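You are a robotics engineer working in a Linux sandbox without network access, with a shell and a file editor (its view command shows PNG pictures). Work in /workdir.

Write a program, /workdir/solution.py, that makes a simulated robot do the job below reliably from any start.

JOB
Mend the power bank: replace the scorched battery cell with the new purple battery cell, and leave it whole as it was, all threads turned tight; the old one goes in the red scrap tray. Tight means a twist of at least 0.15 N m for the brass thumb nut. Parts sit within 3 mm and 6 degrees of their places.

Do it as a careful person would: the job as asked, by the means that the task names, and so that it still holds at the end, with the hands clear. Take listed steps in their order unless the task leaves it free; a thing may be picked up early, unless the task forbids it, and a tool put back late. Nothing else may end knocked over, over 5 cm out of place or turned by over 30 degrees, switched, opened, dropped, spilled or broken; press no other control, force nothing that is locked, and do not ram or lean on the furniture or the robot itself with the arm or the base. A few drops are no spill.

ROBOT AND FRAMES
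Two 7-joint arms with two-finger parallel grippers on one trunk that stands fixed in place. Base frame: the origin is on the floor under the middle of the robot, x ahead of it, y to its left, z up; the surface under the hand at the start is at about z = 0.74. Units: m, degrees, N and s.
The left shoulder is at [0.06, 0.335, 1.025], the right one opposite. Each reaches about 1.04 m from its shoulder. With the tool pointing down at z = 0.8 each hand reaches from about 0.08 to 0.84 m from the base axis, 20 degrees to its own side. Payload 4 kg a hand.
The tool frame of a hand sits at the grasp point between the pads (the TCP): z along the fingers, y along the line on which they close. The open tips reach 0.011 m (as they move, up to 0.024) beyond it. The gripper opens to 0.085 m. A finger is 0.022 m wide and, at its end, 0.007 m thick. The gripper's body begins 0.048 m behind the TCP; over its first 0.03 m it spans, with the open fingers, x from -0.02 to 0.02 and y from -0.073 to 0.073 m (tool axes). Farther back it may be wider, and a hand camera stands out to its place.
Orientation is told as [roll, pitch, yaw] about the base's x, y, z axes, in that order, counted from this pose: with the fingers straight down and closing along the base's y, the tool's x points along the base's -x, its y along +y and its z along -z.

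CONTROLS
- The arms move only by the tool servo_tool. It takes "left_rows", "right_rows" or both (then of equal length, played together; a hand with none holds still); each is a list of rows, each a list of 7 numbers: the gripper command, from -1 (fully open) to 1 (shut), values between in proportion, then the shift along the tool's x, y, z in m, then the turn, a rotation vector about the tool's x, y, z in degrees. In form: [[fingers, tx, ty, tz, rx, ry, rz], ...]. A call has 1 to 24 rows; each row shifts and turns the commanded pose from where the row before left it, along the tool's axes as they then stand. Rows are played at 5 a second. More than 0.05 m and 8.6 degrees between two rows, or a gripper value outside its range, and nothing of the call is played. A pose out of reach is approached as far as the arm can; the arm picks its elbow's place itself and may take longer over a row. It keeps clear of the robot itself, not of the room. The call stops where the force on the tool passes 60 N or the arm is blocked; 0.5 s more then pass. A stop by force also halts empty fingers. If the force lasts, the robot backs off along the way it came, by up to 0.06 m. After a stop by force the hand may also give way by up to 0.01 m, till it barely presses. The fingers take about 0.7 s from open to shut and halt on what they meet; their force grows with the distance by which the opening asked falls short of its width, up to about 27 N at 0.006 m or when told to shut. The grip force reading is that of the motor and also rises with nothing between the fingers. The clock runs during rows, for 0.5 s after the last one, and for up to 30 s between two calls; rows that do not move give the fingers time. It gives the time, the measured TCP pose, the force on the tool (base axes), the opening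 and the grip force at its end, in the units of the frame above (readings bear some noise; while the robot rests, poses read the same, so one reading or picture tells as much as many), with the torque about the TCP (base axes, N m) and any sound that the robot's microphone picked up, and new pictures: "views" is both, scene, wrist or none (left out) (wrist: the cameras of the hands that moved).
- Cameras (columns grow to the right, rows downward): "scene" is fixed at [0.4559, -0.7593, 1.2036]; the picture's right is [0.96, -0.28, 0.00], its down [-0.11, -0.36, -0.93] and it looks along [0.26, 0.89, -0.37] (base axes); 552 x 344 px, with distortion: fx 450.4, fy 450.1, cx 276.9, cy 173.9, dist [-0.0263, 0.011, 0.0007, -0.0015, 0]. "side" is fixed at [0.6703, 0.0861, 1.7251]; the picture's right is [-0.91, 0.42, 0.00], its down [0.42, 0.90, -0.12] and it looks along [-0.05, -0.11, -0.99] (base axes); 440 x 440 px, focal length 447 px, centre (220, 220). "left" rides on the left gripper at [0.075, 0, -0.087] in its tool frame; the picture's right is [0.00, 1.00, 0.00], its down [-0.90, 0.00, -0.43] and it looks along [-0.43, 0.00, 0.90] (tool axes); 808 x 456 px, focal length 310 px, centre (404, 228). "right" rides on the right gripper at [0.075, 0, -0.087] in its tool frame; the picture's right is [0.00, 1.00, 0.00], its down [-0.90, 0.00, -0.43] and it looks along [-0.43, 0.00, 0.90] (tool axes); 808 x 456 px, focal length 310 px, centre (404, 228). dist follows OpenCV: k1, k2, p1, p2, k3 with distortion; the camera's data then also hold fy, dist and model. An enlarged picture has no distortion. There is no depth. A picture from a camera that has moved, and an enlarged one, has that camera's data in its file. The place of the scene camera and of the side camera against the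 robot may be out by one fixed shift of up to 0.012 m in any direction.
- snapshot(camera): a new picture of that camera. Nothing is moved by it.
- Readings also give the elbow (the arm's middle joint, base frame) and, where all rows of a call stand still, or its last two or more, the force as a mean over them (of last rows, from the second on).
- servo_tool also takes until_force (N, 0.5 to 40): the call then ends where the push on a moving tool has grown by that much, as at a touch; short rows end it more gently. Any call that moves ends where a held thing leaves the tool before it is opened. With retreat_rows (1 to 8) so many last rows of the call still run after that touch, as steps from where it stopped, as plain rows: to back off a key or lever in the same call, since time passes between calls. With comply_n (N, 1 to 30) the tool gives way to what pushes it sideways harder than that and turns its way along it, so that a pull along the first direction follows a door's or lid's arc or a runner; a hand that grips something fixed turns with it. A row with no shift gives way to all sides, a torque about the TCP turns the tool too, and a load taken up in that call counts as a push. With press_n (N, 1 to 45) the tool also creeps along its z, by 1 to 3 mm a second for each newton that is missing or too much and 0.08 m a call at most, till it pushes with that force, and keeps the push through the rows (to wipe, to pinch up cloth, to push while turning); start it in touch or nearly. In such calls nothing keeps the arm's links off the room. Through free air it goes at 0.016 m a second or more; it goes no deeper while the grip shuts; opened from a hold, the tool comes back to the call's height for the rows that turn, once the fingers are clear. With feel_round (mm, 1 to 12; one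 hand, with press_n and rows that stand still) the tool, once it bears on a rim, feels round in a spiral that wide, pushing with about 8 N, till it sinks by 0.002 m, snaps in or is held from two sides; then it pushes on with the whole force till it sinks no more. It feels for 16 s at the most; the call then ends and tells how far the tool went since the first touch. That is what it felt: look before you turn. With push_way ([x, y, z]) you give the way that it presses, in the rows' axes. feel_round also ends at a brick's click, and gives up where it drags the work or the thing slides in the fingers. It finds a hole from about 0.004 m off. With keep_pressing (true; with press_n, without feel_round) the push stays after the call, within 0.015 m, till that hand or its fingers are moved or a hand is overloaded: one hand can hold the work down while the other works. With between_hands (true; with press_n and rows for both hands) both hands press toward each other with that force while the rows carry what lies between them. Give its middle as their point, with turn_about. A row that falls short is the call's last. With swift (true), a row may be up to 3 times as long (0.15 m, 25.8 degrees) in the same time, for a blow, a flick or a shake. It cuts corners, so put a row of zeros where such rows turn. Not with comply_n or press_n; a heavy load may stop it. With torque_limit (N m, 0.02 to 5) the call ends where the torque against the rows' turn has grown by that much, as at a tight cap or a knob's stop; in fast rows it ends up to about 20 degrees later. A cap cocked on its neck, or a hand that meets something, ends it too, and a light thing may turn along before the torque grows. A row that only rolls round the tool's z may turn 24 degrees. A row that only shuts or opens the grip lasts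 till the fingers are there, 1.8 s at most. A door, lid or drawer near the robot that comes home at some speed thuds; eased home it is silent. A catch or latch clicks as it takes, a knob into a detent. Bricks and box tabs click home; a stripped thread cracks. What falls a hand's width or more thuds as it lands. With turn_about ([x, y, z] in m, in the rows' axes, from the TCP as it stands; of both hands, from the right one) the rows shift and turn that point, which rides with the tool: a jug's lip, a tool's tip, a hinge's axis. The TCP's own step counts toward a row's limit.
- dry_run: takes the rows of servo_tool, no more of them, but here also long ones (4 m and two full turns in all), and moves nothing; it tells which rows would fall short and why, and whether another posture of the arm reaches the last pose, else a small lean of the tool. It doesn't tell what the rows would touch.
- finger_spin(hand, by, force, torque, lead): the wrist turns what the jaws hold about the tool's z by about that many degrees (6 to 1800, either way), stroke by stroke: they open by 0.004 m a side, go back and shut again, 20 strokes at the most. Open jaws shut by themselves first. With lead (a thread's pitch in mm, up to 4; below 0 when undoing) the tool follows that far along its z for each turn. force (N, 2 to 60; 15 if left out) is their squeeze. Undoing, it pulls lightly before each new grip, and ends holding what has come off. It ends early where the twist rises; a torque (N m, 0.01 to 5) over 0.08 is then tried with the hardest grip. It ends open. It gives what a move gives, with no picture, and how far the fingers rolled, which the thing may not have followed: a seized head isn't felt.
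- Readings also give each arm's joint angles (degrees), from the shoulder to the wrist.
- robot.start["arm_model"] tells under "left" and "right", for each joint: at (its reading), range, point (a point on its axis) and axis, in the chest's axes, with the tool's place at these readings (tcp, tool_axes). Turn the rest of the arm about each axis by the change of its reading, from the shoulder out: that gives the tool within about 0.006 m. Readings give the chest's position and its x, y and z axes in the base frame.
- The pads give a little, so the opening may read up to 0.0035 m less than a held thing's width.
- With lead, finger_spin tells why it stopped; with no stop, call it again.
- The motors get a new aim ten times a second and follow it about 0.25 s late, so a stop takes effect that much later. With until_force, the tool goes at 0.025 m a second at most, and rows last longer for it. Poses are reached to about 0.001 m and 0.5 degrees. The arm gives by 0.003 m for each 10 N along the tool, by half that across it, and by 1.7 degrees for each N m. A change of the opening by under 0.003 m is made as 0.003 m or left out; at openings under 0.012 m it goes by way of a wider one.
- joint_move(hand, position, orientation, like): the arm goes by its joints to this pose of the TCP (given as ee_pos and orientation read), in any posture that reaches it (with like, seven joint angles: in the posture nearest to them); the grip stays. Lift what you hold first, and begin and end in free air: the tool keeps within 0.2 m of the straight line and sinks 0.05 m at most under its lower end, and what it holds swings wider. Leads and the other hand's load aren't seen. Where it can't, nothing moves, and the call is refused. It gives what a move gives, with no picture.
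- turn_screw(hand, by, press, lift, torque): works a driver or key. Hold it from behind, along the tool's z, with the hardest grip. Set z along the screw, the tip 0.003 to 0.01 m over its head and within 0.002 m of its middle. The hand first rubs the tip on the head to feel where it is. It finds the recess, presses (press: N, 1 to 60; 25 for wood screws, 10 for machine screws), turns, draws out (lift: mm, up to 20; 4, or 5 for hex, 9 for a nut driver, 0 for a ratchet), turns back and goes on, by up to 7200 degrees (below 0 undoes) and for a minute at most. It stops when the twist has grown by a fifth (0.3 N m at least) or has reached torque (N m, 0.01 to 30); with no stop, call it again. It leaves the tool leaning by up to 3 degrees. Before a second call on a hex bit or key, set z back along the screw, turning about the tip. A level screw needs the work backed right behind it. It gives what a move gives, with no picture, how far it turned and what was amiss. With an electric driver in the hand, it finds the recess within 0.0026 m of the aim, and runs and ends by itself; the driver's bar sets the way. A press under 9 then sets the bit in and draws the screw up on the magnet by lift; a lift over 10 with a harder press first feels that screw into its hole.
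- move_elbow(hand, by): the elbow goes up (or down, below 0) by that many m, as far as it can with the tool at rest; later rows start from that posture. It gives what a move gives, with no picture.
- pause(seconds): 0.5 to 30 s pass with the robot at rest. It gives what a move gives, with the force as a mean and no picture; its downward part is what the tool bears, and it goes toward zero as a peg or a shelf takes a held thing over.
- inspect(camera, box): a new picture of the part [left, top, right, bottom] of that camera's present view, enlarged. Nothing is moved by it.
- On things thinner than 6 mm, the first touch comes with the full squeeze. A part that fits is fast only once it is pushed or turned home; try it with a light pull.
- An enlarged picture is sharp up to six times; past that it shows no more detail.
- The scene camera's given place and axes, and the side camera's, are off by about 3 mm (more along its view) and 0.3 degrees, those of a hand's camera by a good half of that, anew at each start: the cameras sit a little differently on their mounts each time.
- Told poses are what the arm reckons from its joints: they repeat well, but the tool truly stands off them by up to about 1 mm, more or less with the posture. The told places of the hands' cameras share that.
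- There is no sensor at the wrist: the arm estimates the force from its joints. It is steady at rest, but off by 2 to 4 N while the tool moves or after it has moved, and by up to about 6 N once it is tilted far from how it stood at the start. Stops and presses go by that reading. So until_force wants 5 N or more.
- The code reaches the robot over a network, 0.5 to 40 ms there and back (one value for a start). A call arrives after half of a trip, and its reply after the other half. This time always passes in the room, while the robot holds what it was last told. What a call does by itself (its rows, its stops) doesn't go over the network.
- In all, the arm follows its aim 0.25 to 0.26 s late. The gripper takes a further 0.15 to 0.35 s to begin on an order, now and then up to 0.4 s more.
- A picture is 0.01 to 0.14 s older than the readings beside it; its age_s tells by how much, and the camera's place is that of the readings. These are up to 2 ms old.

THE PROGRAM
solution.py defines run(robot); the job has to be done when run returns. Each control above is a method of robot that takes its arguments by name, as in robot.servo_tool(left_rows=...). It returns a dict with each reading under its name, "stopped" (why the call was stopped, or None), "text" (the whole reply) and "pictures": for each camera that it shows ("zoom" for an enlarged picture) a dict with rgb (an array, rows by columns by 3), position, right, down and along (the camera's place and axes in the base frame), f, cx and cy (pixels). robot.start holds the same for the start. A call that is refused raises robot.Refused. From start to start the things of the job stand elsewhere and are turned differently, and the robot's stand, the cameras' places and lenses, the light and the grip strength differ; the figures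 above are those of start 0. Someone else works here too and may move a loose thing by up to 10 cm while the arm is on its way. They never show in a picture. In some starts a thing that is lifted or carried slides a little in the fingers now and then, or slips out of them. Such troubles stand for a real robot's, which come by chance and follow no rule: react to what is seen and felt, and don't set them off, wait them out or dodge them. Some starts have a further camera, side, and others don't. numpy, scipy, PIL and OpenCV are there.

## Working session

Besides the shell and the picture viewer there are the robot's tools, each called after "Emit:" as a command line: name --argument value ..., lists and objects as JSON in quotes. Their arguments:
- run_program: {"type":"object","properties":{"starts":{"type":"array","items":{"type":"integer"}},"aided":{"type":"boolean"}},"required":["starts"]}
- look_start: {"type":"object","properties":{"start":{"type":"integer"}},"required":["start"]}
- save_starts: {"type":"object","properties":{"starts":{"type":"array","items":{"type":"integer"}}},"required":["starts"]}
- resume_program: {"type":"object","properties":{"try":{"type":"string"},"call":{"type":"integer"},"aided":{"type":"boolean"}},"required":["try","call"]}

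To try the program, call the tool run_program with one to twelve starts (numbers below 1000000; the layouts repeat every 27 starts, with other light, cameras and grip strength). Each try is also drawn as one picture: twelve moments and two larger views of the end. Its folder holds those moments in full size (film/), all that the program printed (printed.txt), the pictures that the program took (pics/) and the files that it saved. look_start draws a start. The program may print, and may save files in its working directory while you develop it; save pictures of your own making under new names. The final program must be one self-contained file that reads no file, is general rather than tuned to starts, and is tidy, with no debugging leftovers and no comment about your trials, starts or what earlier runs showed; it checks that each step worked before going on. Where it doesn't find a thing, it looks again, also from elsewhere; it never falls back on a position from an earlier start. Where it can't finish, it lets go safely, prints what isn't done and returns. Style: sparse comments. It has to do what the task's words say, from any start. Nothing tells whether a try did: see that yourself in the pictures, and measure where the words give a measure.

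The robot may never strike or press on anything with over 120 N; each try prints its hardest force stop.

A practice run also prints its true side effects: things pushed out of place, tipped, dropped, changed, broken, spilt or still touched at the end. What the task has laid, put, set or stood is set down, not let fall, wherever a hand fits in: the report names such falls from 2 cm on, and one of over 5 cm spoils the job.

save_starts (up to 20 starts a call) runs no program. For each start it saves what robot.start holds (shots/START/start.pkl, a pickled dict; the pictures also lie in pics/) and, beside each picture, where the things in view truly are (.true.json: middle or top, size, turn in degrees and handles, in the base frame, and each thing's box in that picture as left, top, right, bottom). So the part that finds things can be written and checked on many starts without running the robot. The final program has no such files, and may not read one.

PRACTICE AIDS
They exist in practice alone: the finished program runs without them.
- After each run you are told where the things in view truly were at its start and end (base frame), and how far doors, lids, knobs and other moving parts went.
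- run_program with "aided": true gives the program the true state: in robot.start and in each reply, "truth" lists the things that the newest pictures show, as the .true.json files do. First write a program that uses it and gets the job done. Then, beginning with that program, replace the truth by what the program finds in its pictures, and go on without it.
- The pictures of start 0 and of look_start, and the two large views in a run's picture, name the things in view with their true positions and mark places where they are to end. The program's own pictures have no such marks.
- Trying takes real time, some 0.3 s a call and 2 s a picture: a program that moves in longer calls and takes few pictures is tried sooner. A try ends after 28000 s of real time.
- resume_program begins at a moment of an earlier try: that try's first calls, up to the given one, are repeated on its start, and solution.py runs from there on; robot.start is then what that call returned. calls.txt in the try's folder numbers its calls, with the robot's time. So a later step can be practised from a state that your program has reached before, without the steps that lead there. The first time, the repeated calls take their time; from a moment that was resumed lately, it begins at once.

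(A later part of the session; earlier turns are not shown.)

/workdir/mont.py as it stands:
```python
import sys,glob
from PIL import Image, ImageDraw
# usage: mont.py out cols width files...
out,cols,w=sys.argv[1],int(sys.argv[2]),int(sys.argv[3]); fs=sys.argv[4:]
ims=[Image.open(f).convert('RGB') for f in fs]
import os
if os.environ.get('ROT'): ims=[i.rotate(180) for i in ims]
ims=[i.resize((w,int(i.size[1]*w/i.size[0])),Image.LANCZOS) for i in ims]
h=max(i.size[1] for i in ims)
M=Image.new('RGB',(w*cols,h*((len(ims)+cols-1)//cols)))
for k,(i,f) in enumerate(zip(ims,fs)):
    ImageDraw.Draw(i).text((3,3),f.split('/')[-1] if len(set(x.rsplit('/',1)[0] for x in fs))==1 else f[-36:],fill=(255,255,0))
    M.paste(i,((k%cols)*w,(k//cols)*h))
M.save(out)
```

```bash
cd /workdir && cat lib1.py e2.py && cat runs/011_start0/calls.txt | head -150 && ls runs/011_start0 runs/011_start0/pics
```

```text
import numpy as np, cv2, json, pickle
from scipy.spatial.transform import Rotation as Rot
R0=np.diag([-1.,1,-1])
LOG=open('log.txt','w')
def log(*a): print(*a,file=LOG,flush=True)
np.set_printoptions(precision=4,suppress=True,linewidth=200)
def ori(roll=0,pitch=0,yaw=0): return Rot.from_euler('xyz',[roll,pitch,yaw],degrees=True).as_matrix()@R0
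def ext(g): return 0.0105+np.sqrt(0.05715**2-(0.0376-(0.085-g)/2)**2)-0.043
class Arm:
    def __init__(s,robot,name):
        s.r=robot;s.n=name;s.take(robot.start);s.cp,s.cR=s.p.copy(),s.R.copy();s.g=1-2*min(s.gap,0.085)/0.085
    def take(s,rep):
        s.rep=rep
        s.p=np.array(rep[s.n+'_ee_pos']);s.R=ori(*rep[s.n+'_orientation'])
        s.gap=rep[s.n+'_finger_gap'];s.F=np.array(rep[s.n+'_force'])
        return rep
    def pr(s,tag):
        r=s.rep;log(tag,r['time'],s.p,r[s.n+'_orientation'],'F',s.F,'T',r[s.n+'_wrist_torque'],'gap',s.gap,r[s.n+'_grasp_force'],(r['stopped'] or '')[:90],r.get('sound',''))
    def go(s,p,R=None,step=0.04,**kw):
        p=np.array(p,float);R=s.cR if R is None else R
        rv=Rot.from_matrix(s.cR.T@R).as_rotvec()
        n=max(1,int(np.ceil(max(np.linalg.norm(p-s.cp)/step,np.degrees(np.linalg.norm(rv))/8))))
        fr=[1/n]*n
        if 'until_force' not in kw: fr=fr[:-1]+[0.7/n,0.3/n]
        rows=[];Rc=s.cR
        for f in fr:
            rows.append([float(x) for x in [s.g,*(Rc.T@((p-s.cp)*f)),*np.degrees(rv*f)]])
            Rc=Rc@Rot.from_rotvec(rv*f).as_matrix()
        for i in range(0,len(rows),24):
            rep=s.take(s.r.servo_tool(**{s.n+'_rows':rows[i:i+24]},**kw))
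            if rep['stopped'] or 'out of reach' in rep['text']:
                s.cp,s.cR=s.p.copy(),s.R.copy()
                if 'out of reach' in rep['text']: log('OUT OF REACH',p)
                return rep
        s.cp,s.cR=p,R
        return rep
    def grip(s,g,n=1):
        s.g=g
        return s.take(s.r.servo_tool(**{s.n+'_rows':[[g,0,0,0,0,0,0]]*n}))
    def width(s,w): return s.grip(float(np.clip(1-2*w/0.085,-1,1)))
    def snap(s,tag=''):
        rep=s.r.snapshot(camera=s.n);p=rep['pictures'][s.n];s.pic=p
        log('snap',tag,s.R.T@(p['position']-s.p),s.R.T@p['along'],s.R.T@p['right'])
        return rep
    def zoom(s,X,k):
        p=s.pic;d=np.array(X)-p['position'];u=p['cx']+p['f']*(d@p['right'])/(d@p['along']);v=p['cy']+p['f']*(d@p['down'])/(d@p['along'])
        w,h=404/k,228/k;u=np.clip(u,w,808-w);v=np.clip(v,h,456-h)
        return s.r.inspect(camera=s.n,box=[int(u-w),int(v-h),int(u+w),int(v+h)])
def truth(rep,*names):
    for t in rep['truth']:
        if any(n in t['name'] for n in names): log('   ',t['name'],t.get('centre'),t['yaw'],t.get('tilt'),t.get('foot_top_z'))
def RX(a): return Rot.from_euler('x',a,degrees=True).as_matrix()
def find(rep,name):
    return [t for t in rep['truth'] if name in t['name']]
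def txt(a): log('TEXT',a.rep['text'][:400].replace('\n',' | '))
def run(robot):
    R=Arm(robot,'right');L=Arm(robot,'left')
    log(L.p,L.rep['left_orientation'],L.rep['left_joint angles'],R.rep['right_joint angles'])
    bx,by=0.6515,-0.042
    Y=ori(0,0,-89)
    R.width(0.06);R.go([bx,by,0.85],Y);truth(R.snap('a'),'nut','bank')
    R.go([bx,by,0.785]);R.grip(1);R.pr('cover')
    R.go([bx,by,0.84],step=0.01);R.snap('cover held');R.zoom([bx,by+0.03,0.84],2)
    R.go([0.565,by,0.84]);R.snap('cover held side');R.go([0.565,by,0.79]);R.go([0.565,by,0.77],until_force=5);R.pr('down')
    R.width(0.055);R.go([0.565,by,0.84]);R.width(0.035)
    R.go([bx,by,0.84],ori(0,0,-179));R.snap('board');R.zoom([bx,by,0.776],2.5)
    R.go([bx,by,0.805]);R.go([bx,by,0.79],until_force=5);R.pr('touch board')
    R.go(R.p+[0,0,0.0012]);R.grip(1);R.pr('grip board')
    R.go([bx,by,0.83],step=0.01);R.snap('board held');R.zoom([bx,by,0.805],1.8)
    R.go([0.71,by-0.04,0.83]);R.go([0.71,by-0.04,0.778]);R.go([0.71,by-0.04,0.76],until_force=5);R.pr('down');zb=R.p[2]
    R.width(0.035);R.go([0.71,by-0.04,0.83])
    R.go([bx,by,0.83],Y);R.snap('ret')
    R.go([bx,by,0.792]);R.grip(1);R.pr('grip ret')
    R.go([bx,by,0.83],step=0.01);R.snap('ret held');R.zoom([bx,by+0.03,0.81],2.5)
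    R.go([0.61,by,0.83]);R.snap('ret held side');R.go([0.61,by,0.776]);R.go([0.61,by,0.76],until_force=5);R.pr('down');zr=R.p[2]
    R.width(0.032);R.go([0.61,by,0.85]);truth(R.snap(),'cell','cover','board')
    # holder
    R.grip(1)
    H=RX(42)@Y
    tip=np.array([bx+0.001,by-0.052,0.767])
    hp=tip-H[:,2]*0.0237-H[:,0]*(-0.009)
    R.go(hp+[0,-0.02,0.06],H);R.pr('holder above');log(R.rep['right_joint angles'])
    R.go(hp+[0,0,0.01]);R.go(hp-[0,0,0.01],until_force=6);R.pr('holder touch');log('hp',hp)
    L.width(0.03)
    L.go([0.6,0.15,0.93]);L.pr('L');log(L.rep['left_joint angles'])
    rep=L.take(robot.joint_move(hand='left',position=[0.62,0.08,0.9],orientation=[0,0,-89],like=[0,40,-35,70,20,80,-120]));L.cp,L.cR=L.p.copy(),L.R.copy();L.pr('jm');log(rep['left_joint angles'])
    L.go([bx,by,0.82],Y);L.pr('L over');txt(L);L.snap('over cell');robot.snapshot(camera='scene');robot.inspect(camera='scene',box=[150,40,400,220])
    L.go([bx,by,0.7765]);L.pr('L at');L.grip(1);L.pr('L grip')
    R.take(robot.servo_tool(right_rows=[[1,0,0,0,0,0,0]]*5,press_n=20,push_way=[float(v) for v in R.cR.T@[0,0,-1]],keep_pressing=True));R.pr('press');txt(R)
    for k in range(1,13):
        rep=L.go([bx,by,0.7765+0.0015*k]);L.pr('pull');log('    holder',rep['right_ee_pos'],rep['right_force'])
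    L.go([bx,by,0.82]);truth(L.snap('cell held'),'cell','power bank');L.zoom([bx,by+0.01,0.80],3)
    R.take(L.rep);R.cp,R.cR=R.p.copy(),R.R.copy()
    R.go(R.p+[0,-0.01,0.04]);R.go([0.55,-0.3,0.92],Y)
    # lay down
    sx,sy=0.70,0.04
    L.go([sx,sy,0.82]);L.go([sx,sy,0.778]);L.go([sx,sy,0.76],until_force=5);L.pr('lay');L.width(0.028);truth(L.snap('laid'),'scorched')
    L.go([sx,sy,0.82]);robot.pause(seconds=5);rep=L.snap('laid2');truth(rep,'scorched','power bank');L.zoom([sx,sy,0.754],3)
    c=find(rep,'scorched')[0]['centre'];b=[t for t in rep['truth'] if t['name']=='power bank']
    L.go([bx,by,0.82]);rep=L.snap('empty');L.zoom([bx,by,0.76],3);truth(rep,'power bank')
    L.go([bx,by,0.83],ori(0,0,-179));rep=L.snap('empty');L.zoom([bx,by,0.76],3);truth(rep,'power bank')
    b=[t for t in rep['truth'] if t['name']=='power bank'][0]['centre']
    L.go([c[0],c[1],0.83],Y);L.go([c[0],c[1],0.7725]);L.grip(1);L.pr('regrip')
    L.go([c[0],c[1],0.82]);L.go([b[0],b[1],0.81]);truth(L.snap('cell over'),'scorched');L.zoom([bx,by+0.01,0.78],2.5)
    L.go([b[0],b[1],0.797])
    for k in range(1,24):
        rep=L.go([b[0],b[1],0.797-0.0012*k]);L.pr('push')
        if abs(L.F[2])>30: break
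    L.width(0.028);L.pr('open');L.go([b[0],b[1],0.83]);truth(L.snap('inserted'),'cell','power bank')
    L.go([0.55,0.3,0.92])
    # retainer back
    R.width(0.032);R.go([0.61,by,0.85],Y);R.go([0.61,by,zr]);R.grip(1);R.pr('ret');R.go([0.61,by,0.82]);R.go([b[0],b[1],0.803]);R.snap('ret over');R.zoom([bx,by+0.03,0.78],2.5)
    R.go([b[0],b[1],0.785],until_force=5);R.pr('ret down');R.width(0.032);R.go([b[0],b[1],0.83]);truth(R.snap(),'retainer','power bank')
    R.width(0.035);R.go([0.71,by-0.04,0.83],ori(0,0,-179));R.go([0.71,by-0.04,zb]);R.grip(1);R.pr('board');R.go([0.71,by-0.04,0.83]);R.go([b[0],b[1],0.81]);R.snap('board over');R.zoom([bx,by,0.78],1.8)
    R.go([b[0],b[1],0.79],until_force=5);R.pr('board down');R.width(0.035);R.go([b[0],b[1],0.84]);truth(R.snap(),'board','retainer','power bank')
    R.width(0.055);R.go([0.565,by,0.84],Y);R.go([0.565,by,0.781]);R.grip(1);R.pr('cover');R.go([0.565,by,0.84]);R.go([b[0],b[1],0.835]);R.go([b[0],b[1],0.822]);R.snap('cover over')
    R.go([b[0],b[1],0.775],until_force=5);R.pr('cover down');R.width(0.055);R.go([b[0],b[1],0.85]);rep=R.snap();truth(rep,'cover','power bank')
    R.width(0.04);R.go([0.62,-0.18,0.86],ori(0,0,-179));rep=R.snap();truth(rep,'nut','power bank')
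    n=min(find(rep,'nut'),key=lambda t:t['centre'][1])['centre'];b=[t for t in rep['truth'] if t['name']=='power bank'][0]
    a=np.radians(b['yaw']+90);s=np.array(b['centre'][:2])+0.121*np.array([np.sin(a),-np.cos(a)])
    R.go([n[0],n[1],0.81]);R.snap('nut');R.zoom(n,4);R.go([n[0],n[1],0.7715]);R.grip(1);R.pr('nut');R.go([n[0],n[1],0.84]);R.go([s[0],s[1],0.827]);R.snap('nut over');R.zoom([s[0],s[1],0.80],4)
    R.go([s[0],s[1],0.805],until_force=5);R.pr('nut down');log(R.rep['right_joint angles'])
    def spin(deg,lead,**kw):
        n=int(np.ceil(abs(deg)/15));rows=[[R.g,0,0,lead*deg/360/n,0,0,deg/n]]*n
        R.take(robot.servo_tool(right_rows=rows,**kw));R.cp=R.cp-[0,0,lead*deg/360];R.cR=R.cR@Rot.from_euler('z',deg,degrees=True).as_matrix()
        R.pr('spin');log('    q7',R.rep['right_joint angles'][6])
    spin(-120,0)
    for k in range(6):
        spin(270,0.0008)
        R.width(0.034);spin(-270,0);truth(R.snap('stroke'),'nut','power bank');R.grip(1)
    for k in range(3):
        R.take(robot.finger_spin(hand='right',by=1000,lead=0.8,torque=0.22));R.pr('fs');log(R.rep['text']);truth(R.snap('fs'),'nut','power bank')
        if 'twist' in R.rep['text']: break
1 2.2 s servo_tool
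2 5.1 s servo_tool
3 6.6 s servo_tool
4 7.8 s servo_tool
5 83.0 s finger_spin
6 152.5 s finger_spin
7 219.5 s finger_spin
8 219.5 s snapshot
9 222.8 s servo_tool
10 224.1 s servo_tool
11 225.0 s servo_tool
12 226.3 s servo_tool
13 227.4 s servo_tool
14 228.8 s servo_tool
15 231.7 s servo_tool
16 232.4 s servo_tool
17 233.7 s servo_tool
18 306.0 s finger_spin
19 375.6 s finger_spin
20 445.1 s finger_spin
21 445.1 s snapshot
22 448.2 s servo_tool
23 451.0 s servo_tool
24 452.0 s servo_tool
25 453.2 s servo_tool
26 454.3 s servo_tool
27 455.8 s servo_tool
28 457.3 s servo_tool
29 459.3 s servo_tool
30 459.3 s snapshot
31 460.4 s servo_tool
32 462.2 s servo_tool
33 464.1 s servo_tool
34 464.2 s snapshot
35 464.2 s inspect
36 465.5 s servo_tool
37 465.5 s snapshot
38 466.7 s servo_tool
39 467.9 s servo_tool
40 469.1 s servo_tool
41 470.2 s servo_tool
42 471.3 s servo_tool
43 474.4 s servo_tool
44 474.4 s snapshot
45 474.4 s inspect
46 475.5 s servo_tool
47 476.8 s servo_tool
48 477.7 s servo_tool
49 478.8 s servo_tool
50 480.1 s servo_tool
51 480.1 s snapshot
52 480.1 s inspect
53 481.4 s servo_tool
54 482.5 s servo_tool
55 483.7 s servo_tool
56 484.8 s servo_tool
57 485.9 s servo_tool
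58 489.0 s servo_tool
59 489.0 s snapshot
60 490.0 s servo_tool
61 491.1 s servo_tool
62 492.6 s servo_tool
63 492.6 s snapshot
64 492.6 s inspect
65 493.8 s servo_tool
66 493.8 s snapshot
67 494.9 s servo_tool
68 496.1 s servo_tool
69 497.5 s servo_tool
70 498.8 s servo_tool
71 498.8 s snapshot
72 500.1 s servo_tool
73 502.0 s servo_tool
74 503.1 s servo_tool
75 504.4 s servo_tool
76 506.0 s servo_tool
77 508.8 s servo_tool
78 522.8 s joint_move
79 524.5 s servo_tool
80 524.5 s snapshot
81 524.5 s snapshot
82 524.5 s inspect
83 525.6 s servo_tool
84 526.9 s servo_tool
85 528.4 s servo_tool
86 529.4 s servo_tool
87 530.3 s servo_tool
88 531.2 s servo_tool
89 532.1 s servo_tool
90 533.0 s servo_tool
91 533.9 s servo_tool
92 534.8 s servo_tool
93 535.7 s servo_tool
94 536.6 s servo_tool
95 537.5 s servo_tool
96 538.5 s servo_tool
97 539.4 s servo_tool
98 540.4 s servo_tool
99 540.4 s snapshot
100 540.5 s inspect
101 541.6 s servo_tool
102 543.5 s servo_tool
103 545.0 s servo_tool
104 546.1 s servo_tool
105 547.3 s servo_tool
106 548.2 s servo_tool
107 548.2 s snapshot
108 549.3 s servo_tool
109 554.8 s pause
110 554.9 s snapshot
111 554.9 s inspect
112 556.2 s servo_tool
113 556.2 s snapshot
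114 556.2 s inspect
115 559.4 s servo_tool
116 559.4 s snapshot
117 559.4 s inspect
118 562.5 s servo_tool
119 563.6 s servo_tool
120 564.7 s servo_tool
121 565.9 s servo_tool
122 567.3 s servo_tool
123 567.3 s snapshot
124 567.4 s inspect
125 568.3 s servo_tool
126 569.2 s servo_tool
127 570.1 s servo_tool
128 571.0 s servo_tool
129 571.9 s servo_tool
130 572.8 s servo_tool
131 573.7 s servo_tool
132 574.6 s servo_tool
133 575.5 s servo_tool
134 576.5 s servo_tool
135 577.4 s servo_tool
136 578.3 s servo_tool
137 579.2 s servo_tool
138 580.1 s servo_tool
139 581.0 s servo_tool
140 581.9 s servo_tool
141 582.9 s servo_tool
142 583.8 s servo_tool
143 584.7 s servo_tool
144 585.6 s servo_tool
145 586.5 s servo_tool
146 587.4 s servo_tool
147 588.3 s servo_tool
148 589.2 s servo_tool
149 591.2 s servo_tool
150 592.3 s servo_tool
runs/011_start0:
calls.txt
film
film.png
log.txt
pics
printed.txt
solution.py

runs/011_start0/pics:
040_right.json
040_right.png
044_right.json
044_right.png
045_zoom.json
045_zoom.png
047_right.json
047_right.png
054_right.json
054_right.png
055_zoom.json
055_zoom.png
062_right.json
062_right.png
063_zoom.json
063_zoom.png
070_right.json
070_right.png
074_right.json
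074_right.png
075_zoom.json
075_zoom.png
077_right.json
077_right.png
082_right.json
082_right.png
092_left.json
092_left.png
093_scene.json
093_scene.png
094_zoom.json
094_zoom.png
111_left.json
111_left.png
112_zoom.json
112_zoom.png
119_left.json
119_left.png
123_left.json
123_left.png
124_zoom.json
124_zoom.png
126_left.json
126_left.png
127_zoom.json
127_zoom.png
129_left.json
129_left.png
130_zoom.json
130_zoom.png
136_left.json
136_left.png
137_zoom.json
137_zoom.png
165_left.json
165_left.png
173_right.json
173_right.png
174_zoom.json
174_zoom.png
178_right.json
178_right.png
186_right.json
186_right.png
187_zoom.json
187_zoom.png
191_right.json
191_right.png
199_right.json
199_right.png
203_right.json
203_right.png
206_right.json
206_right.png
208_right.json
208_right.png
209_zoom.json
209_zoom.png
214_right.json
214_right.png
215_zoom.json
215_zoom.png
222_right.json
222_right.png
227_right.json
227_right.png
233_right.json
233_right.png
238_right.json
238_right.png
243_right.json
243_right.png
248_right.json
248_right.png
252_right.json
252_right.png
```

View /workdir/start0/pics/000_side.png

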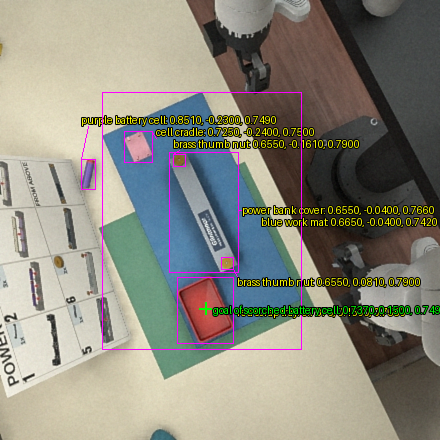

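View /workdir/start0/pics/000_scene.png

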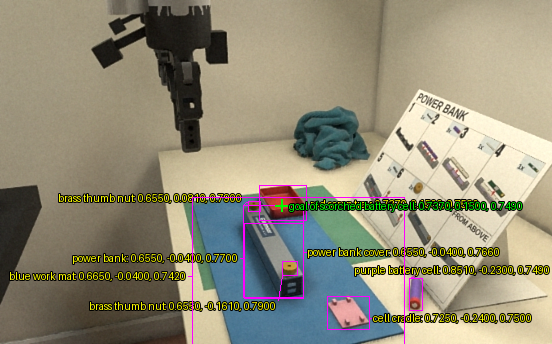

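```bash
cd /workdir && cut -c1-220 runs/011_start0/log.txt | grep -v "^snap" | head -190; python mont.py /tmp/m.png 3 600 runs/011_start0/pics/{054_right,082_right,092_left,094_zoom,126_left,174_zoom,187_zoom,199_right,215_zoom}.png
```

```text
[0.4003 0.4503 1.0498] [-0.1, 0.0, 0.0] [-74.2, 22.5, -75.7, 95.8, 22.1, 79.2, 175.3] [3.9, 40.0, -11.5, 76.9, 8.0, 63.6, 73.8]
    power bank cover [0.652, -0.042, 0.766] -89.0 0 [0.749, 0.784]
    brass thumb nut [0.6, -0.231, 0.751] -90.0 0 [0.745, 0.758]
    brass thumb nut [0.6, -0.28, 0.751] -91.0 0 [0.745, 0.758]
    power bank [0.651, -0.042, 0.77] -89.0 0 [0.745, 0.794]
    power bank leaflet [0.986, -0.075, 0.873] -95.0 0 [0.74, 1.005]
cover 462.2 [ 0.6512 -0.0425  0.7843] [0.1, -0.2, -89.0] F [-0.3  0.   0.3] T [0.2, -0.01, -0.03] gap 0.0399 26.9  
down 467.9 [ 0.565  -0.0425  0.7801] [0.1, -0.2, -89.0] F [-1.5 -0.3 -1.1] T [0.25, -0.29, 0.05] gap 0.0399 26.5 stopped in row 1 (right hand): the force on the tool changed by as much as was asked; the  
touch board 476.8 [ 0.6514 -0.0417  0.799 ] [-0.1, -0.1, -178.8] F [0.9 1.3 0.9] T [-0.08, 0.02, 0.02] gap 0.0352 0.6 stopped in row 1 (right hand): the force on the tool changed by as much as was asked; the  
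grip board 478.8 [ 0.6514 -0.0416  0.7998] [-0.1, -0.1, -178.8] F [1.1 0.2 0. ] T [0.15, 0.01, -0.03] gap 0.026 27.4  
down 483.7 [ 0.7103 -0.0823  0.7712] [-0.1, -0.1, -178.8] F [ 0.3 -0.6  0.4] T [0.2, 0.23, 0.09] gap 0.026 26.7 stopped in row 1 (right hand): the force on the tool changed by as much as was asked; the  
grip ret 491.1 [ 0.6512 -0.0422  0.7919] [0.0, -0.2, -89.2] F [-0.2  0.4  0.8] T [0.01, 0.13, 0.12] gap 0.024 27.0  
down 496.1 [ 0.6099 -0.0416  0.7693] [0.0, -0.2, -89.2] F [-1.  -0.5  2.4] T [0.17, -0.02, 0.1] gap 0.024 26.9 stopped in row 1 (right hand): the force on the tool changed by as much as was asked; the  
    cell retainer [0.61, -0.041, 0.748] -89.0 0 [0.745, 0.751]
    charge board [0.711, -0.083, 0.748] -89.0 0 [0.745, 0.751]
    power bank cover [0.56, -0.042, 0.762] -89.0 0 [0.745, 0.78]
    purple battery cell [0.653, 0.029, 0.758] -89.0 0 [0.749, 0.767]
    purple battery cell [0.851, -0.23, 0.749] -125.0 80 [0.739, 0.76]
    scorched battery cell [0.654, -0.042, 0.758] -89.0 0 [0.749, 0.767]
    cell cradle [0.725, -0.24, 0.75] -90.0 0 [0.745, 0.756]
holder above 502.0 [ 0.6525 -0.1239  0.8502] [0.8, 42.2, -88.5] F [-0.9  1.2  1.1] T [-0.09, -0.14, -0.15] gap 0.0 21.8  
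[-17.3, 60.3, -36.1, 71.6, -14.3, 52.8, 97.6]
holder touch 504.4 [ 0.6529 -0.1034  0.7923] [0.9, 42.1, -88.5] F [-1.9  1.2  2.1] T [-0.19, -0.2, -0.26] gap 0.0 21.8 stopped in row 1 (right hand): the force on the tool changed by as much as was asked; the  
hp [ 0.6523 -0.1032  0.7906]
L 508.8 [0.6003 0.1494 0.9302] [0.0, 0.1, 0.0] F [0.2 2.5 1.2] T [-0.52, 0.15, -0.01] gap 0.0304 0.1  
[-5.0, 50.4, -52.3, 67.7, 38.4, 78.9, 136.7]
jm 522.8 [0.6201 0.0805 0.9003] [-0.2, -0.2, -89.3] F [0.5 0.9 0.4] T [-0.21, 0.2, -0.05] gap 0.0304 0.0  
[12.2, 51.3, -27.8, 58.5, 21.9, 74.8, -127.1]
L over 524.5 [ 0.652  -0.042   0.8188] [0.1, 0.1, -88.8] F [0.3 1.4 1.9] T [-0.21, 0.04, 0.1] gap 0.0304 0.1  
TEXT time: 524.5 | left_ee_pos: [0.652, -0.042, 0.8188] | left_orientation: [0.1, 0.1, -88.8] | left_force: [0.3, 1.4, 1.9] | left_wrist_torque: [-0.21, 0.04, 0.1] | left_finger_gap: 0.0304 | left_grasp_force: 0.1 | left
L at 525.6 [ 0.6525 -0.0413  0.7756] [0.1, 0.1, -88.8] F [-0.5  0.9  0.4] T [-0.17, 0.05, 0.05] gap 0.0304 0.1  
L grip 526.9 [ 0.6527 -0.0413  0.7757] [0.1, 0.1, -88.8] F [0.3 0.4 0.4] T [-0.1, 0.05, 0.16] gap 0.0184 26.9  
press 528.4 [ 0.6531 -0.1032  0.7919] [1.3, 42.5, -88.1] F [-6.  -3.4 19.8] T [0.16, -0.01, -0.15] gap 0.0 16.9  
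TEXT time: 528.4 | left_ee_pos: [0.6527, -0.0411, 0.7757] | left_orientation: [0.2, 0.1, -88.8] | left_force: [2.1, 0.4, 0.2] | left_mean force: [1.53, 0.22, 0.24] | left_wrist_torque: [-0.11, 0.03, 0.14] | left_finger_g
pull 529.4 [ 0.6528 -0.0411  0.7757] [0.2, 0.1, -88.8] F [ 2.3  1.1 -0.3] T [-0.15, 0.03, 0.15] gap 0.0184 26.6  
    holder [0.6532, -0.1031, 0.7919] [-5.6, -3.2, 19.7]
pull 530.3 [ 0.6528 -0.041   0.7757] [0.2, 0.1, -88.8] F [ 3.4  0.4 -2.9] T [-0.14, 0.01, 0.15] gap 0.018 27.4  
    holder [0.6533, -0.103, 0.7918] [-5.4, -3.2, 19.8]
pull 531.2 [ 0.6528 -0.0409  0.7757] [0.1, 0.2, -88.8] F [ 3.9  0.1 -4.2] T [-0.16, -0.01, 0.16] gap 0.018 27.1  
    holder [0.6534, -0.1029, 0.7918] [-5.2, -3.0, 19.9]
pull 532.1 [ 0.6525 -0.0409  0.7775] [0.1, 0.2, -88.8] F [ 3.4 -0.7 -2.8] T [0.08, -0.16, 0.01] gap 0.018 27.0  
    holder [0.6536, -0.103, 0.7918] [-5.1, -2.1, 19.7]
pull 533.0 [ 0.6528 -0.0407  0.7805] [0.2, 0.2, -88.8] F [ 2.8 -0.5 -2.9] T [0.09, -0.2, 0.0] gap 0.018 27.1  
    holder [0.6537, -0.1029, 0.7918] [-4.6, -2.0, 19.6]
pull 533.9 [ 0.6516 -0.0416  0.7852] [0.1, 0.2, -88.8] F [-1.4  1.9 -1.9] T [-0.07, -0.19, -0.21] gap 0.018 27.6  
    holder [0.6539, -0.1029, 0.7918] [-4.3, -1.9, 19.2]
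pull 534.8 [ 0.6523 -0.0416  0.7861] [0.1, 0.2, -88.8] F [-1.3  1.3 -2.2] T [-0.09, -0.17, -0.14] gap 0.018 27.2  
    holder [0.6541, -0.1029, 0.7918] [-3.8, -1.8, 19.2]
pull 535.7 [ 0.6519 -0.0416  0.7881] [0.2, 0.1, -88.8] F [-0.6  0.9 -0.8] T [-0.06, -0.07, -0.16] gap 0.018 27.1  
    holder [0.6542, -0.1025, 0.7916] [-3.4, -1.5, 18.9]
pull 536.6 [ 0.6522 -0.042   0.7895] [0.1, 0.1, -88.8] F [0.5 0.5 0.5] T [-0.15, 0.13, -0.08] gap 0.018 26.8  
    holder [0.6544, -0.1025, 0.7916] [-3.2, -1.4, 18.6]
pull 537.5 [ 0.6516 -0.042   0.791 ] [0.1, 0.1, -88.8] F [ 0.6  0.9 -0.6] T [-0.27, 0.14, -0.06] gap 0.018 27.2  
    holder [0.6545, -0.1025, 0.7916] [-2.9, -1.4, 18.8]
pull 538.5 [ 0.6519 -0.0417  0.7924] [0.1, 0.1, -88.8] F [-0.1  0.  -0.9] T [-0.07, 0.14, -0.05] gap 0.018 26.8  
    holder [0.6547, -0.1024, 0.7916] [-2.6, -1.3, 18.7]
pull 539.4 [ 0.6529 -0.0419  0.7943] [0.2, 0.1, -88.8] F [0.5 0.8 1.3] T [-0.16, 0.24, -0.06] gap 0.018 26.5  
    holder [0.6549, -0.1025, 0.7916] [-2.4, -1.2, 18.7]
    cell retainer [0.61, -0.041, 0.748] -89.0 0 [0.745, 0.751]
    power bank cover [0.56, -0.042, 0.762] -89.0 0 [0.745, 0.78]
    purple battery cell [0.653, 0.029, 0.758] -89.0 0 [0.749, 0.767]
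    purple battery cell [0.851, -0.23, 0.749] -125.0 80 [0.739, 0.76]
    purple battery cell [0.656, -0.112, 0.758] -89.0 11 [0.747, 0.769]
    scorched battery cell [0.652, -0.043, 0.802] -89.0 0 [0.793, 0.812]
    power bank [0.654, -0.041, 0.77] -89.0 0 [0.745, 0.794]
    cell cradle [0.725, -0.24, 0.75] -90.0 0 [0.745, 0.756]
    power bank leaflet [0.986, -0.075, 0.873] -95.0 0 [0.74, 1.005]
lay 547.3 [0.7005 0.0406 0.7715] [0.1, 0.1, -88.8] F [-1.   0.7  3.4] T [-0.22, 0.05, 0.01] gap 0.018 26.6 stopped in row 1 (left hand): the force on the tool changed by as much as was asked; the c 
    scorched battery cell [0.701, 0.04, 0.754] -89.0 0 [0.745, 0.763]
    power bank cover [0.56, -0.042, 0.762] -89.0 0 [0.745, 0.78]
    scorched battery cell [0.701, 0.04, 0.754] -89.0 0 [0.745, 0.763]
    power bank [0.654, -0.041, 0.77] -89.0 0 [0.745, 0.794]
    power bank leaflet [0.986, -0.075, 0.873] -95.0 0 [0.74, 1.005]
    power bank cover [0.56, -0.042, 0.762] -89.0 0 [0.745, 0.78]
    power bank [0.654, -0.041, 0.77] -89.0 0 [0.745, 0.794]
    power bank leaflet [0.986, -0.075, 0.873] -95.0 0 [0.74, 1.005]
    power bank cover [0.56, -0.042, 0.762] -89.0 0 [0.745, 0.78]
    power bank [0.654, -0.041, 0.77] -89.0 0 [0.745, 0.794]
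    power bank leaflet [0.986, -0.075, 0.873] -95.0 0 [0.74, 1.005]
regrip 564.7 [0.7006 0.0397 0.7725] [0.2, 0.0, -89.1] F [0.  0.1 1.5] T [-0.15, 0.09, -0.04] gap 0.018 26.7  
    scorched battery cell [0.655, -0.041, 0.792] -89.0 0 [0.783, 0.801]
push 569.2 [ 0.6542 -0.0409  0.7947] [0.2, 0.1, -89.1] F [-0.3 -0.1  0.4] T [-0.06, -0.04, -0.04] gap 0.018 26.9  
push 570.1 [ 0.6542 -0.0409  0.7947] [0.2, 0.0, -89.1] F [-0.3 -0.1  0.4] T [-0.06, -0.04, -0.02] gap 0.018 26.7  
push 571.0 [ 0.6541 -0.0412  0.7935] [0.2, 0.0, -89.1] F [-0.8  1.   1.8] T [-0.25, -0.05, -0.01] gap 0.018 26.8  
push 571.9 [ 0.6543 -0.0412  0.7919] [0.2, 0.1, -89.1] F [-1.2  1.5  2. ] T [-0.38, -0.09, 0.1] gap 0.018 27.5  
push 572.8 [ 0.6544 -0.0412  0.7908] [0.2, 0.0, -89.1] F [-1.8  1.8  2.5] T [-0.34, -0.23, 0.1] gap 0.018 26.8  
push 573.7 [ 0.654  -0.0411  0.7895] [0.2, 0.1, -89.1] F [-1.7  1.8  2.7] T [-0.41, -0.09, 0.09] gap 0.018 27.1  
push 574.6 [ 0.6541 -0.0411  0.7881] [0.2, 0.1, -89.1] F [-0.8  1.5  2.3] T [-0.35, 0.04, 0.03] gap 0.018 26.4  
push 575.5 [ 0.6539 -0.0414  0.7871] [0.2, 0.1, -89.1] F [-0.7  1.2  2.1] T [-0.26, 0.01, 0.12] gap 0.018 27.0  
push 576.5 [ 0.654  -0.0411  0.7855] [0.2, 0.1, -89.1] F [-1.4  0.9  2. ] T [-0.21, -0.08, 0.12] gap 0.018 26.8  
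push 577.4 [ 0.654  -0.0412  0.7844] [0.2, 0.1, -89.1] F [-1.8  0.6  2.1] T [-0.14, -0.23, 0.01] gap 0.018 26.5  
push 578.3 [ 0.654  -0.0414  0.7836] [0.2, 0.0, -89.1] F [-2.2  0.4  3.4] T [-0.07, -0.33, -0.01] gap 0.018 27.3  
push 579.2 [ 0.6539 -0.0414  0.7834] [0.2, 0.0, -89.1] F [-2.8  0.8  4.6] T [-0.06, -0.33, 0.01] gap 0.018 26.7  
push 580.1 [ 0.6538 -0.0416  0.7832] [0.2, 0.0, -89.1] F [-3.1  1.   6. ] T [-0.06, -0.32, -0.01] gap 0.018 26.8  
push 581.0 [ 0.6538 -0.0416  0.7829] [0.2, 0.0, -89.1] F [-3.6  1.4  7.3] T [-0.06, -0.3, 0.01] gap 0.018 27.2  
push 581.9 [ 0.6539 -0.0416  0.782 ] [0.3, 0.0, -89.1] F [-3.9  1.5  7.9] T [-0.06, -0.31, 0.0] gap 0.018 27.0  
push 582.9 [ 0.6539 -0.0417  0.782 ] [0.3, 0.0, -89.0] F [-4.2  1.8  9. ] T [-0.05, -0.29, 0.0] gap 0.018 26.5  
push 583.8 [ 0.6538 -0.0417  0.7811] [0.3, 0.0, -89.1] F [-4.8  1.8  9.6] T [-0.09, -0.25, -0.02] gap 0.018 26.7  
push 584.7 [ 0.6537 -0.0415  0.7776] [0.2, 0.0, -89.0] F [-2.6  0.2  6.1] T [-0.09, -0.15, -0.04] gap 0.018 26.4  
push 585.6 [ 0.6539 -0.0416  0.7764] [0.2, 0.0, -89.0] F [-2.7  0.3  6.7] T [-0.07, -0.14, -0.05] gap 0.018 26.9  
push 586.5 [ 0.654  -0.0417  0.7764] [0.3, 0.0, -89.0] F [-3.7  1.   9.1] T [-0.07, -0.13, -0.02] gap 0.018 27.0  
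push 587.4 [ 0.654  -0.0417  0.7764] [0.3, 0.0, -89.0] F [-4.2  1.3 10.4] T [-0.06, -0.13, -0.01] gap 0.018 26.8  
push 588.3 [ 0.6541 -0.0418  0.7764] [0.3, 0.0, -89.0] F [-4.7  1.6 11.7] T [-0.05, -0.11, -0.01] gap 0.018 27.4  
push 589.2 [ 0.6542 -0.0418  0.7764] [0.3, 0.0, -89.0] F [-5.2  2.  13.1] T [-0.04, -0.1, -0.02] gap 0.018 27.2  
open 591.2 [ 0.6542 -0.0417  0.7763] [0.2, 0.0, -89.0] F [-1.5 -0.3  2.8] T [-0.1, -0.17, 0.0] gap 0.0281 0.0  
    cell retainer [0.61, -0.041, 0.748] -89.0 0 [0.745, 0.751]
    power bank cover [0.56, -0.042, 0.762] -89.0 0 [0.745, 0.78]
    purple battery cell [0.653, 0.029, 0.758] -89.0 0 [0.749, 0.767]
    purple battery cell [0.851, -0.23, 0.749] -125.0 80 [0.739, 0.76]
    purple battery cell [0.656, -0.113, 0.758] -89.0 11 [0.747, 0.769]
    scorched battery cell [0.655, -0.042, 0.758] -89.0 0 [0.749, 0.767]
    power bank [0.655, -0.042, 0.77] -89.0 0 [0.745, 0.794]
    cell cradle [0.725, -0.24, 0.75] -90.0 0 [0.745, 0.756]
    power bank leaflet [0.986, -0.075, 0.873] -95.0 0 [0.74, 1.005]
ret 600.9 [ 0.6118 -0.0407  0.775 ] [0.8, 0.0, -89.3] F [-4.6 -0.2 27.5] T [-0.07, 0.04, -0.12] gap 0.0 17.2  
ret down 604.4 [ 0.6546 -0.041   0.7913] [-0.7, -0.5, -89.2] F [-0.8  2.   1.2] T [-0.3, -0.05, -0.01] gap 0.0 16.8 stopped in row 1 (right hand): the force on the tool changed by as much as was asked; the  
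    cell retainer [0.619, -0.039, 0.748] -90.0 0 [0.745, 0.751]
    power bank cover [0.568, -0.042, 0.765] -90.0 90 [0.745, 0.785]
    power bank [0.655, -0.042, 0.77] -89.0 0 [0.745, 0.794]
    power bank leaflet [0.986, -0.075, 0.873] -95.0 0 [0.74, 1.005]
board 613.5 [ 0.71   -0.0821  0.7709] [0.0, 0.0, -178.8] F [ 0.5 -1.   2.1] T [0.19, -0.08, -0.02] gap 0.026 26.9  
board down 617.6 [ 0.6533 -0.0409  0.7937] [-0.1, -0.1, -178.8] F [-0.8 -0.4  0.6] T [0.18, -0.14, 0.14] gap 0.026 26.8 stopped in row 1 (right hand): the force on the tool changed by as much as was asked; the  
    cell retainer [0.619, -0.039, 0.748] -90.0 0 [0.745, 0.751]
    charge board [0.654, -0.041, 0.771] -89.0 0 [0.768, 0.774]
    power bank cover [0.568, -0.042, 0.765] -90.0 90 [0.745, 0.785]
    power bank [0.655, -0.042, 0.77] -89.0 0 [0.745, 0.794]
    power bank leaflet [0.986, -0.075, 0.873] -95.0 0 [0.74, 1.005]
cover 627.0 [ 0.5655 -0.0422  0.7815] [0.3, 0.2, -89.3] F [0.6 0.5 1.3] T [-0.01, -0.28, -0.11] gap 0.034 27.0  
cover down 631.3 [ 0.655  -0.0406  0.8303] [0.1, 0.3, -89.2] F [ 2.1 -0.1  0.1] T [0.21, 0.19, -0.14] gap 0.034 26.5 stopped in row 1 (right hand): the force on the tool changed by as much as was asked; the  
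    power bank cover [0.728, -0.042, 0.778] -90.0 90 [0.745, 0.811]
    power bank [0.655, -0.042, 0.77] -89.0 0 [0.745, 0.794]
    power bank leaflet [0.986, -0.075, 0.873] -95.0 0 [0.74, 1.005]
    power bank cover [0.728, -0.042, 0.778] -90.0 90 [0.745, 0.811]
    brass thumb nut [0.6, -0.231, 0.751] -90.0 0 [0.745, 0.758]
    brass thumb nut [0.6, -0.28, 0.751] -91.0 0 [0.745, 0.758]
    power bank [0.655, -0.042, 0.77] -89.0 0 [0.745, 0.794]
    power bank leaflet [0.986, -0.075, 0.873] -95.0 0 [0.74, 1.005]
nut 642.9 [ 0.5989 -0.2808  0.7723] [0.3, -0.2, -179.0] F [ 0.6 -0.1  1.6] T [0.24, 0.05, -0.05] gap 0.0248 27.1  
nut down 647.2 [ 0.656  -0.1628  0.8155] [0.2, 0.0, -179.0] F [0.  1.3 0.9] T [-0.1, 0.14, 0.21] gap 0.0248 27.3 stopped in row 1 (right hand): the force on the tool changed by as much as was asked; the  
[16.4, 54.1, 1.7, 63.5, -1.3, 62.4, -13.8]
spin 649.5 [ 0.6559 -0.1632  0.8159] [0.1, -0.1, -59.1] F [ 0.3  2.4 -0.8] T [0.12, 0.13, -0.39] gap 0.024 26.9  
    q7 81.3
spin 654.0 [ 0.656  -0.1632  0.8157] [-0.2, 0.1, 31.1] F [0.7 0.4 0.3] T [0.19, -0.07, 0.02] gap 0.024 26.9  
    q7 -135.8
spin 659.6 [ 0.6568 -0.1643  0.8161] [0.0, -0.5, -58.5] F [-0.7  0.3 -1.5] T [0.18, 0.01, -0.15] gap 0.034 0.1  
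    q7 79.3
    power bank cover [0.728, -0.042, 0.778] -90.0 90 [0.745, 0.811]
    brass thumb nut [0.6, -0.231, 0.751] -90.0 0 [0.745, 0.758]
    brass thumb nut [0.655, -0.165, 0.794] 101.0 0 [0.788, 0.801]
    power bank [0.534, -0.179, 0.77] 7.0 0 [0.745, 0.794]
    power bank leaflet [0.986, -0.075, 0.873] -95.0 0 [0.74, 1.005]
spin 666.0 [ 0.6562 -0.1637  0.8157] [-0.2, 0.0, 31.0] F [ 0.5  0.7 -0.3] T [0.24, -0.12, 0.02] gap 0.0248 26.7  
    q7 -138.6
spin 672.5 [ 0.6562 -0.164   0.8152] [-0.1, -0.4, -59.1] F [-0.7  1.  -0.5] T [-0.02, 0.06, -0.09] gap 0.034 0.1  
    q7 80.6
    power bank cover [0.728, -0.042, 0.778] -90.0 90 [0.745, 0.811]
    brass thumb nut [0.6, -0.231, 0.751] -90.0 0 [0.745, 0.758]
    brass thumb nut [0.657, -0.165, 0.794] -168.0 0 [0.787, 0.8]
    power bank [0.537, -0.179, 0.77] 7.0 0 [0.745, 0.794]
    power bank leaflet [0.986, -0.075, 0.873] -95.0 0 [0.74, 1.005]
spin 678.2 [ 0.6559 -0.1628  0.8152] [-0.3, 0.2, 31.1] F [-0.4  1.3 -0.4] T [0.03, -0.16, -0.25] gap 0.024 26.7  
    q7 -133.1
spin 684.1 [ 0.6557 -0.1629  0.8153] [-0.2, -0.2, -58.6] F [-0.9  1.1  0.2] T [0.05, -0.16, 0.01] gap 0.034 0.1  
    q7 80.9
    power bank cover [0.728, -0.042, 0.778] -90.0 90 [0.745, 0.811]
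    brass thumb nut [0.6, -0.231, 0.751] -90.0 0 [0.745, 0.758]
    brass thumb nut [0.657, -0.163, 0.793] -78.0 0 [0.787, 0.8]
    power bank [0.537, -0.179, 0.77] 8.0 0 [0.745, 0.794]
    power bank leaflet [0.986, -0.075, 0.873] -95.0 0 [0.74, 1.005]
spin 690.1 [ 0.6564 -0.1627  0.8158] [-0.3, 0.2, 31.0] F [2.  0.2 1.4] T [0.32, 0.12, -0.16] gap 0.0248 26.9  
    q7 -133.3
spin 695.7 [ 0.6562 -0.1637  0.8157] [0.0, -0.3, -58.5] F [-1.   0.5  0.2] T [0.18, -0.25, -0.18] gap 0.034 0.1  
    q7 80.8
    power bank cover [0.728, -0.042, 0.778] -90.0 90 [0.745, 0.811]
    brass thumb nut [0.6, -0.231, 0.751] -90.0 0 [0.745, 0.758]
    brass thumb nut [0.656, -0.164, 0.793] 12.0 0 [0.786, 0.799]
    power bank [0.536, -0.179, 0.77] 7.0 0 [0.745, 0.794]
    power bank leaflet [0.986, -0.075, 0.873] -95.0 0 [0.74, 1.005]
spin 701.3 [ 0.6564 -0.1628  0.8154] [-0.1, 0.1, 30.9] F [ 0.8 -0.1  0.2] T [0.03, -0.01, -0.02] gap 0.0236 26.7  
    q7 -133.3
spin 707.1 [ 0.6561 -0.1639  0.8159] [-0.1, -0.2, -58.7] F [ 0.5  0.7 -1.2] T [-0.03, 0.02, -0.23] gap 0.034 0.0  
    q7 80.8
    power bank cover [0.728, -0.042, 0.778] -90.0 90 [0.745, 0.811]
    brass thumb nut [0.6, -0.231, 0.751] -90.0 0 [0.745, 0.758]
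    brass thumb nut [0.657, -0.163, 0.792] 102.0 0 [0.786, 0.799]
    power bank [0.537, -0.179, 0.77] 7.0 0 [0.745, 0.794]
    power bank leaflet [0.986, -0.075, 0.873] -95.0 0 [0.74, 1.005]
spin 712.7 [ 0.6558 -0.1626  0.8159] [-0.4, 0.0, 31.1] F [-0.7  0.7 -0.3] T [0.03, 0.02, -0.03] gap 0.0248 26.9  
    q7 -133.0
spin 718.4 [ 0.6561 -0.1637  0.8153] [-0.1, -0.3, -58.7] F [ 0.1  0.8 -0.4] T [0.12, 0.1, -0.04] gap 0.034 0.0  
```

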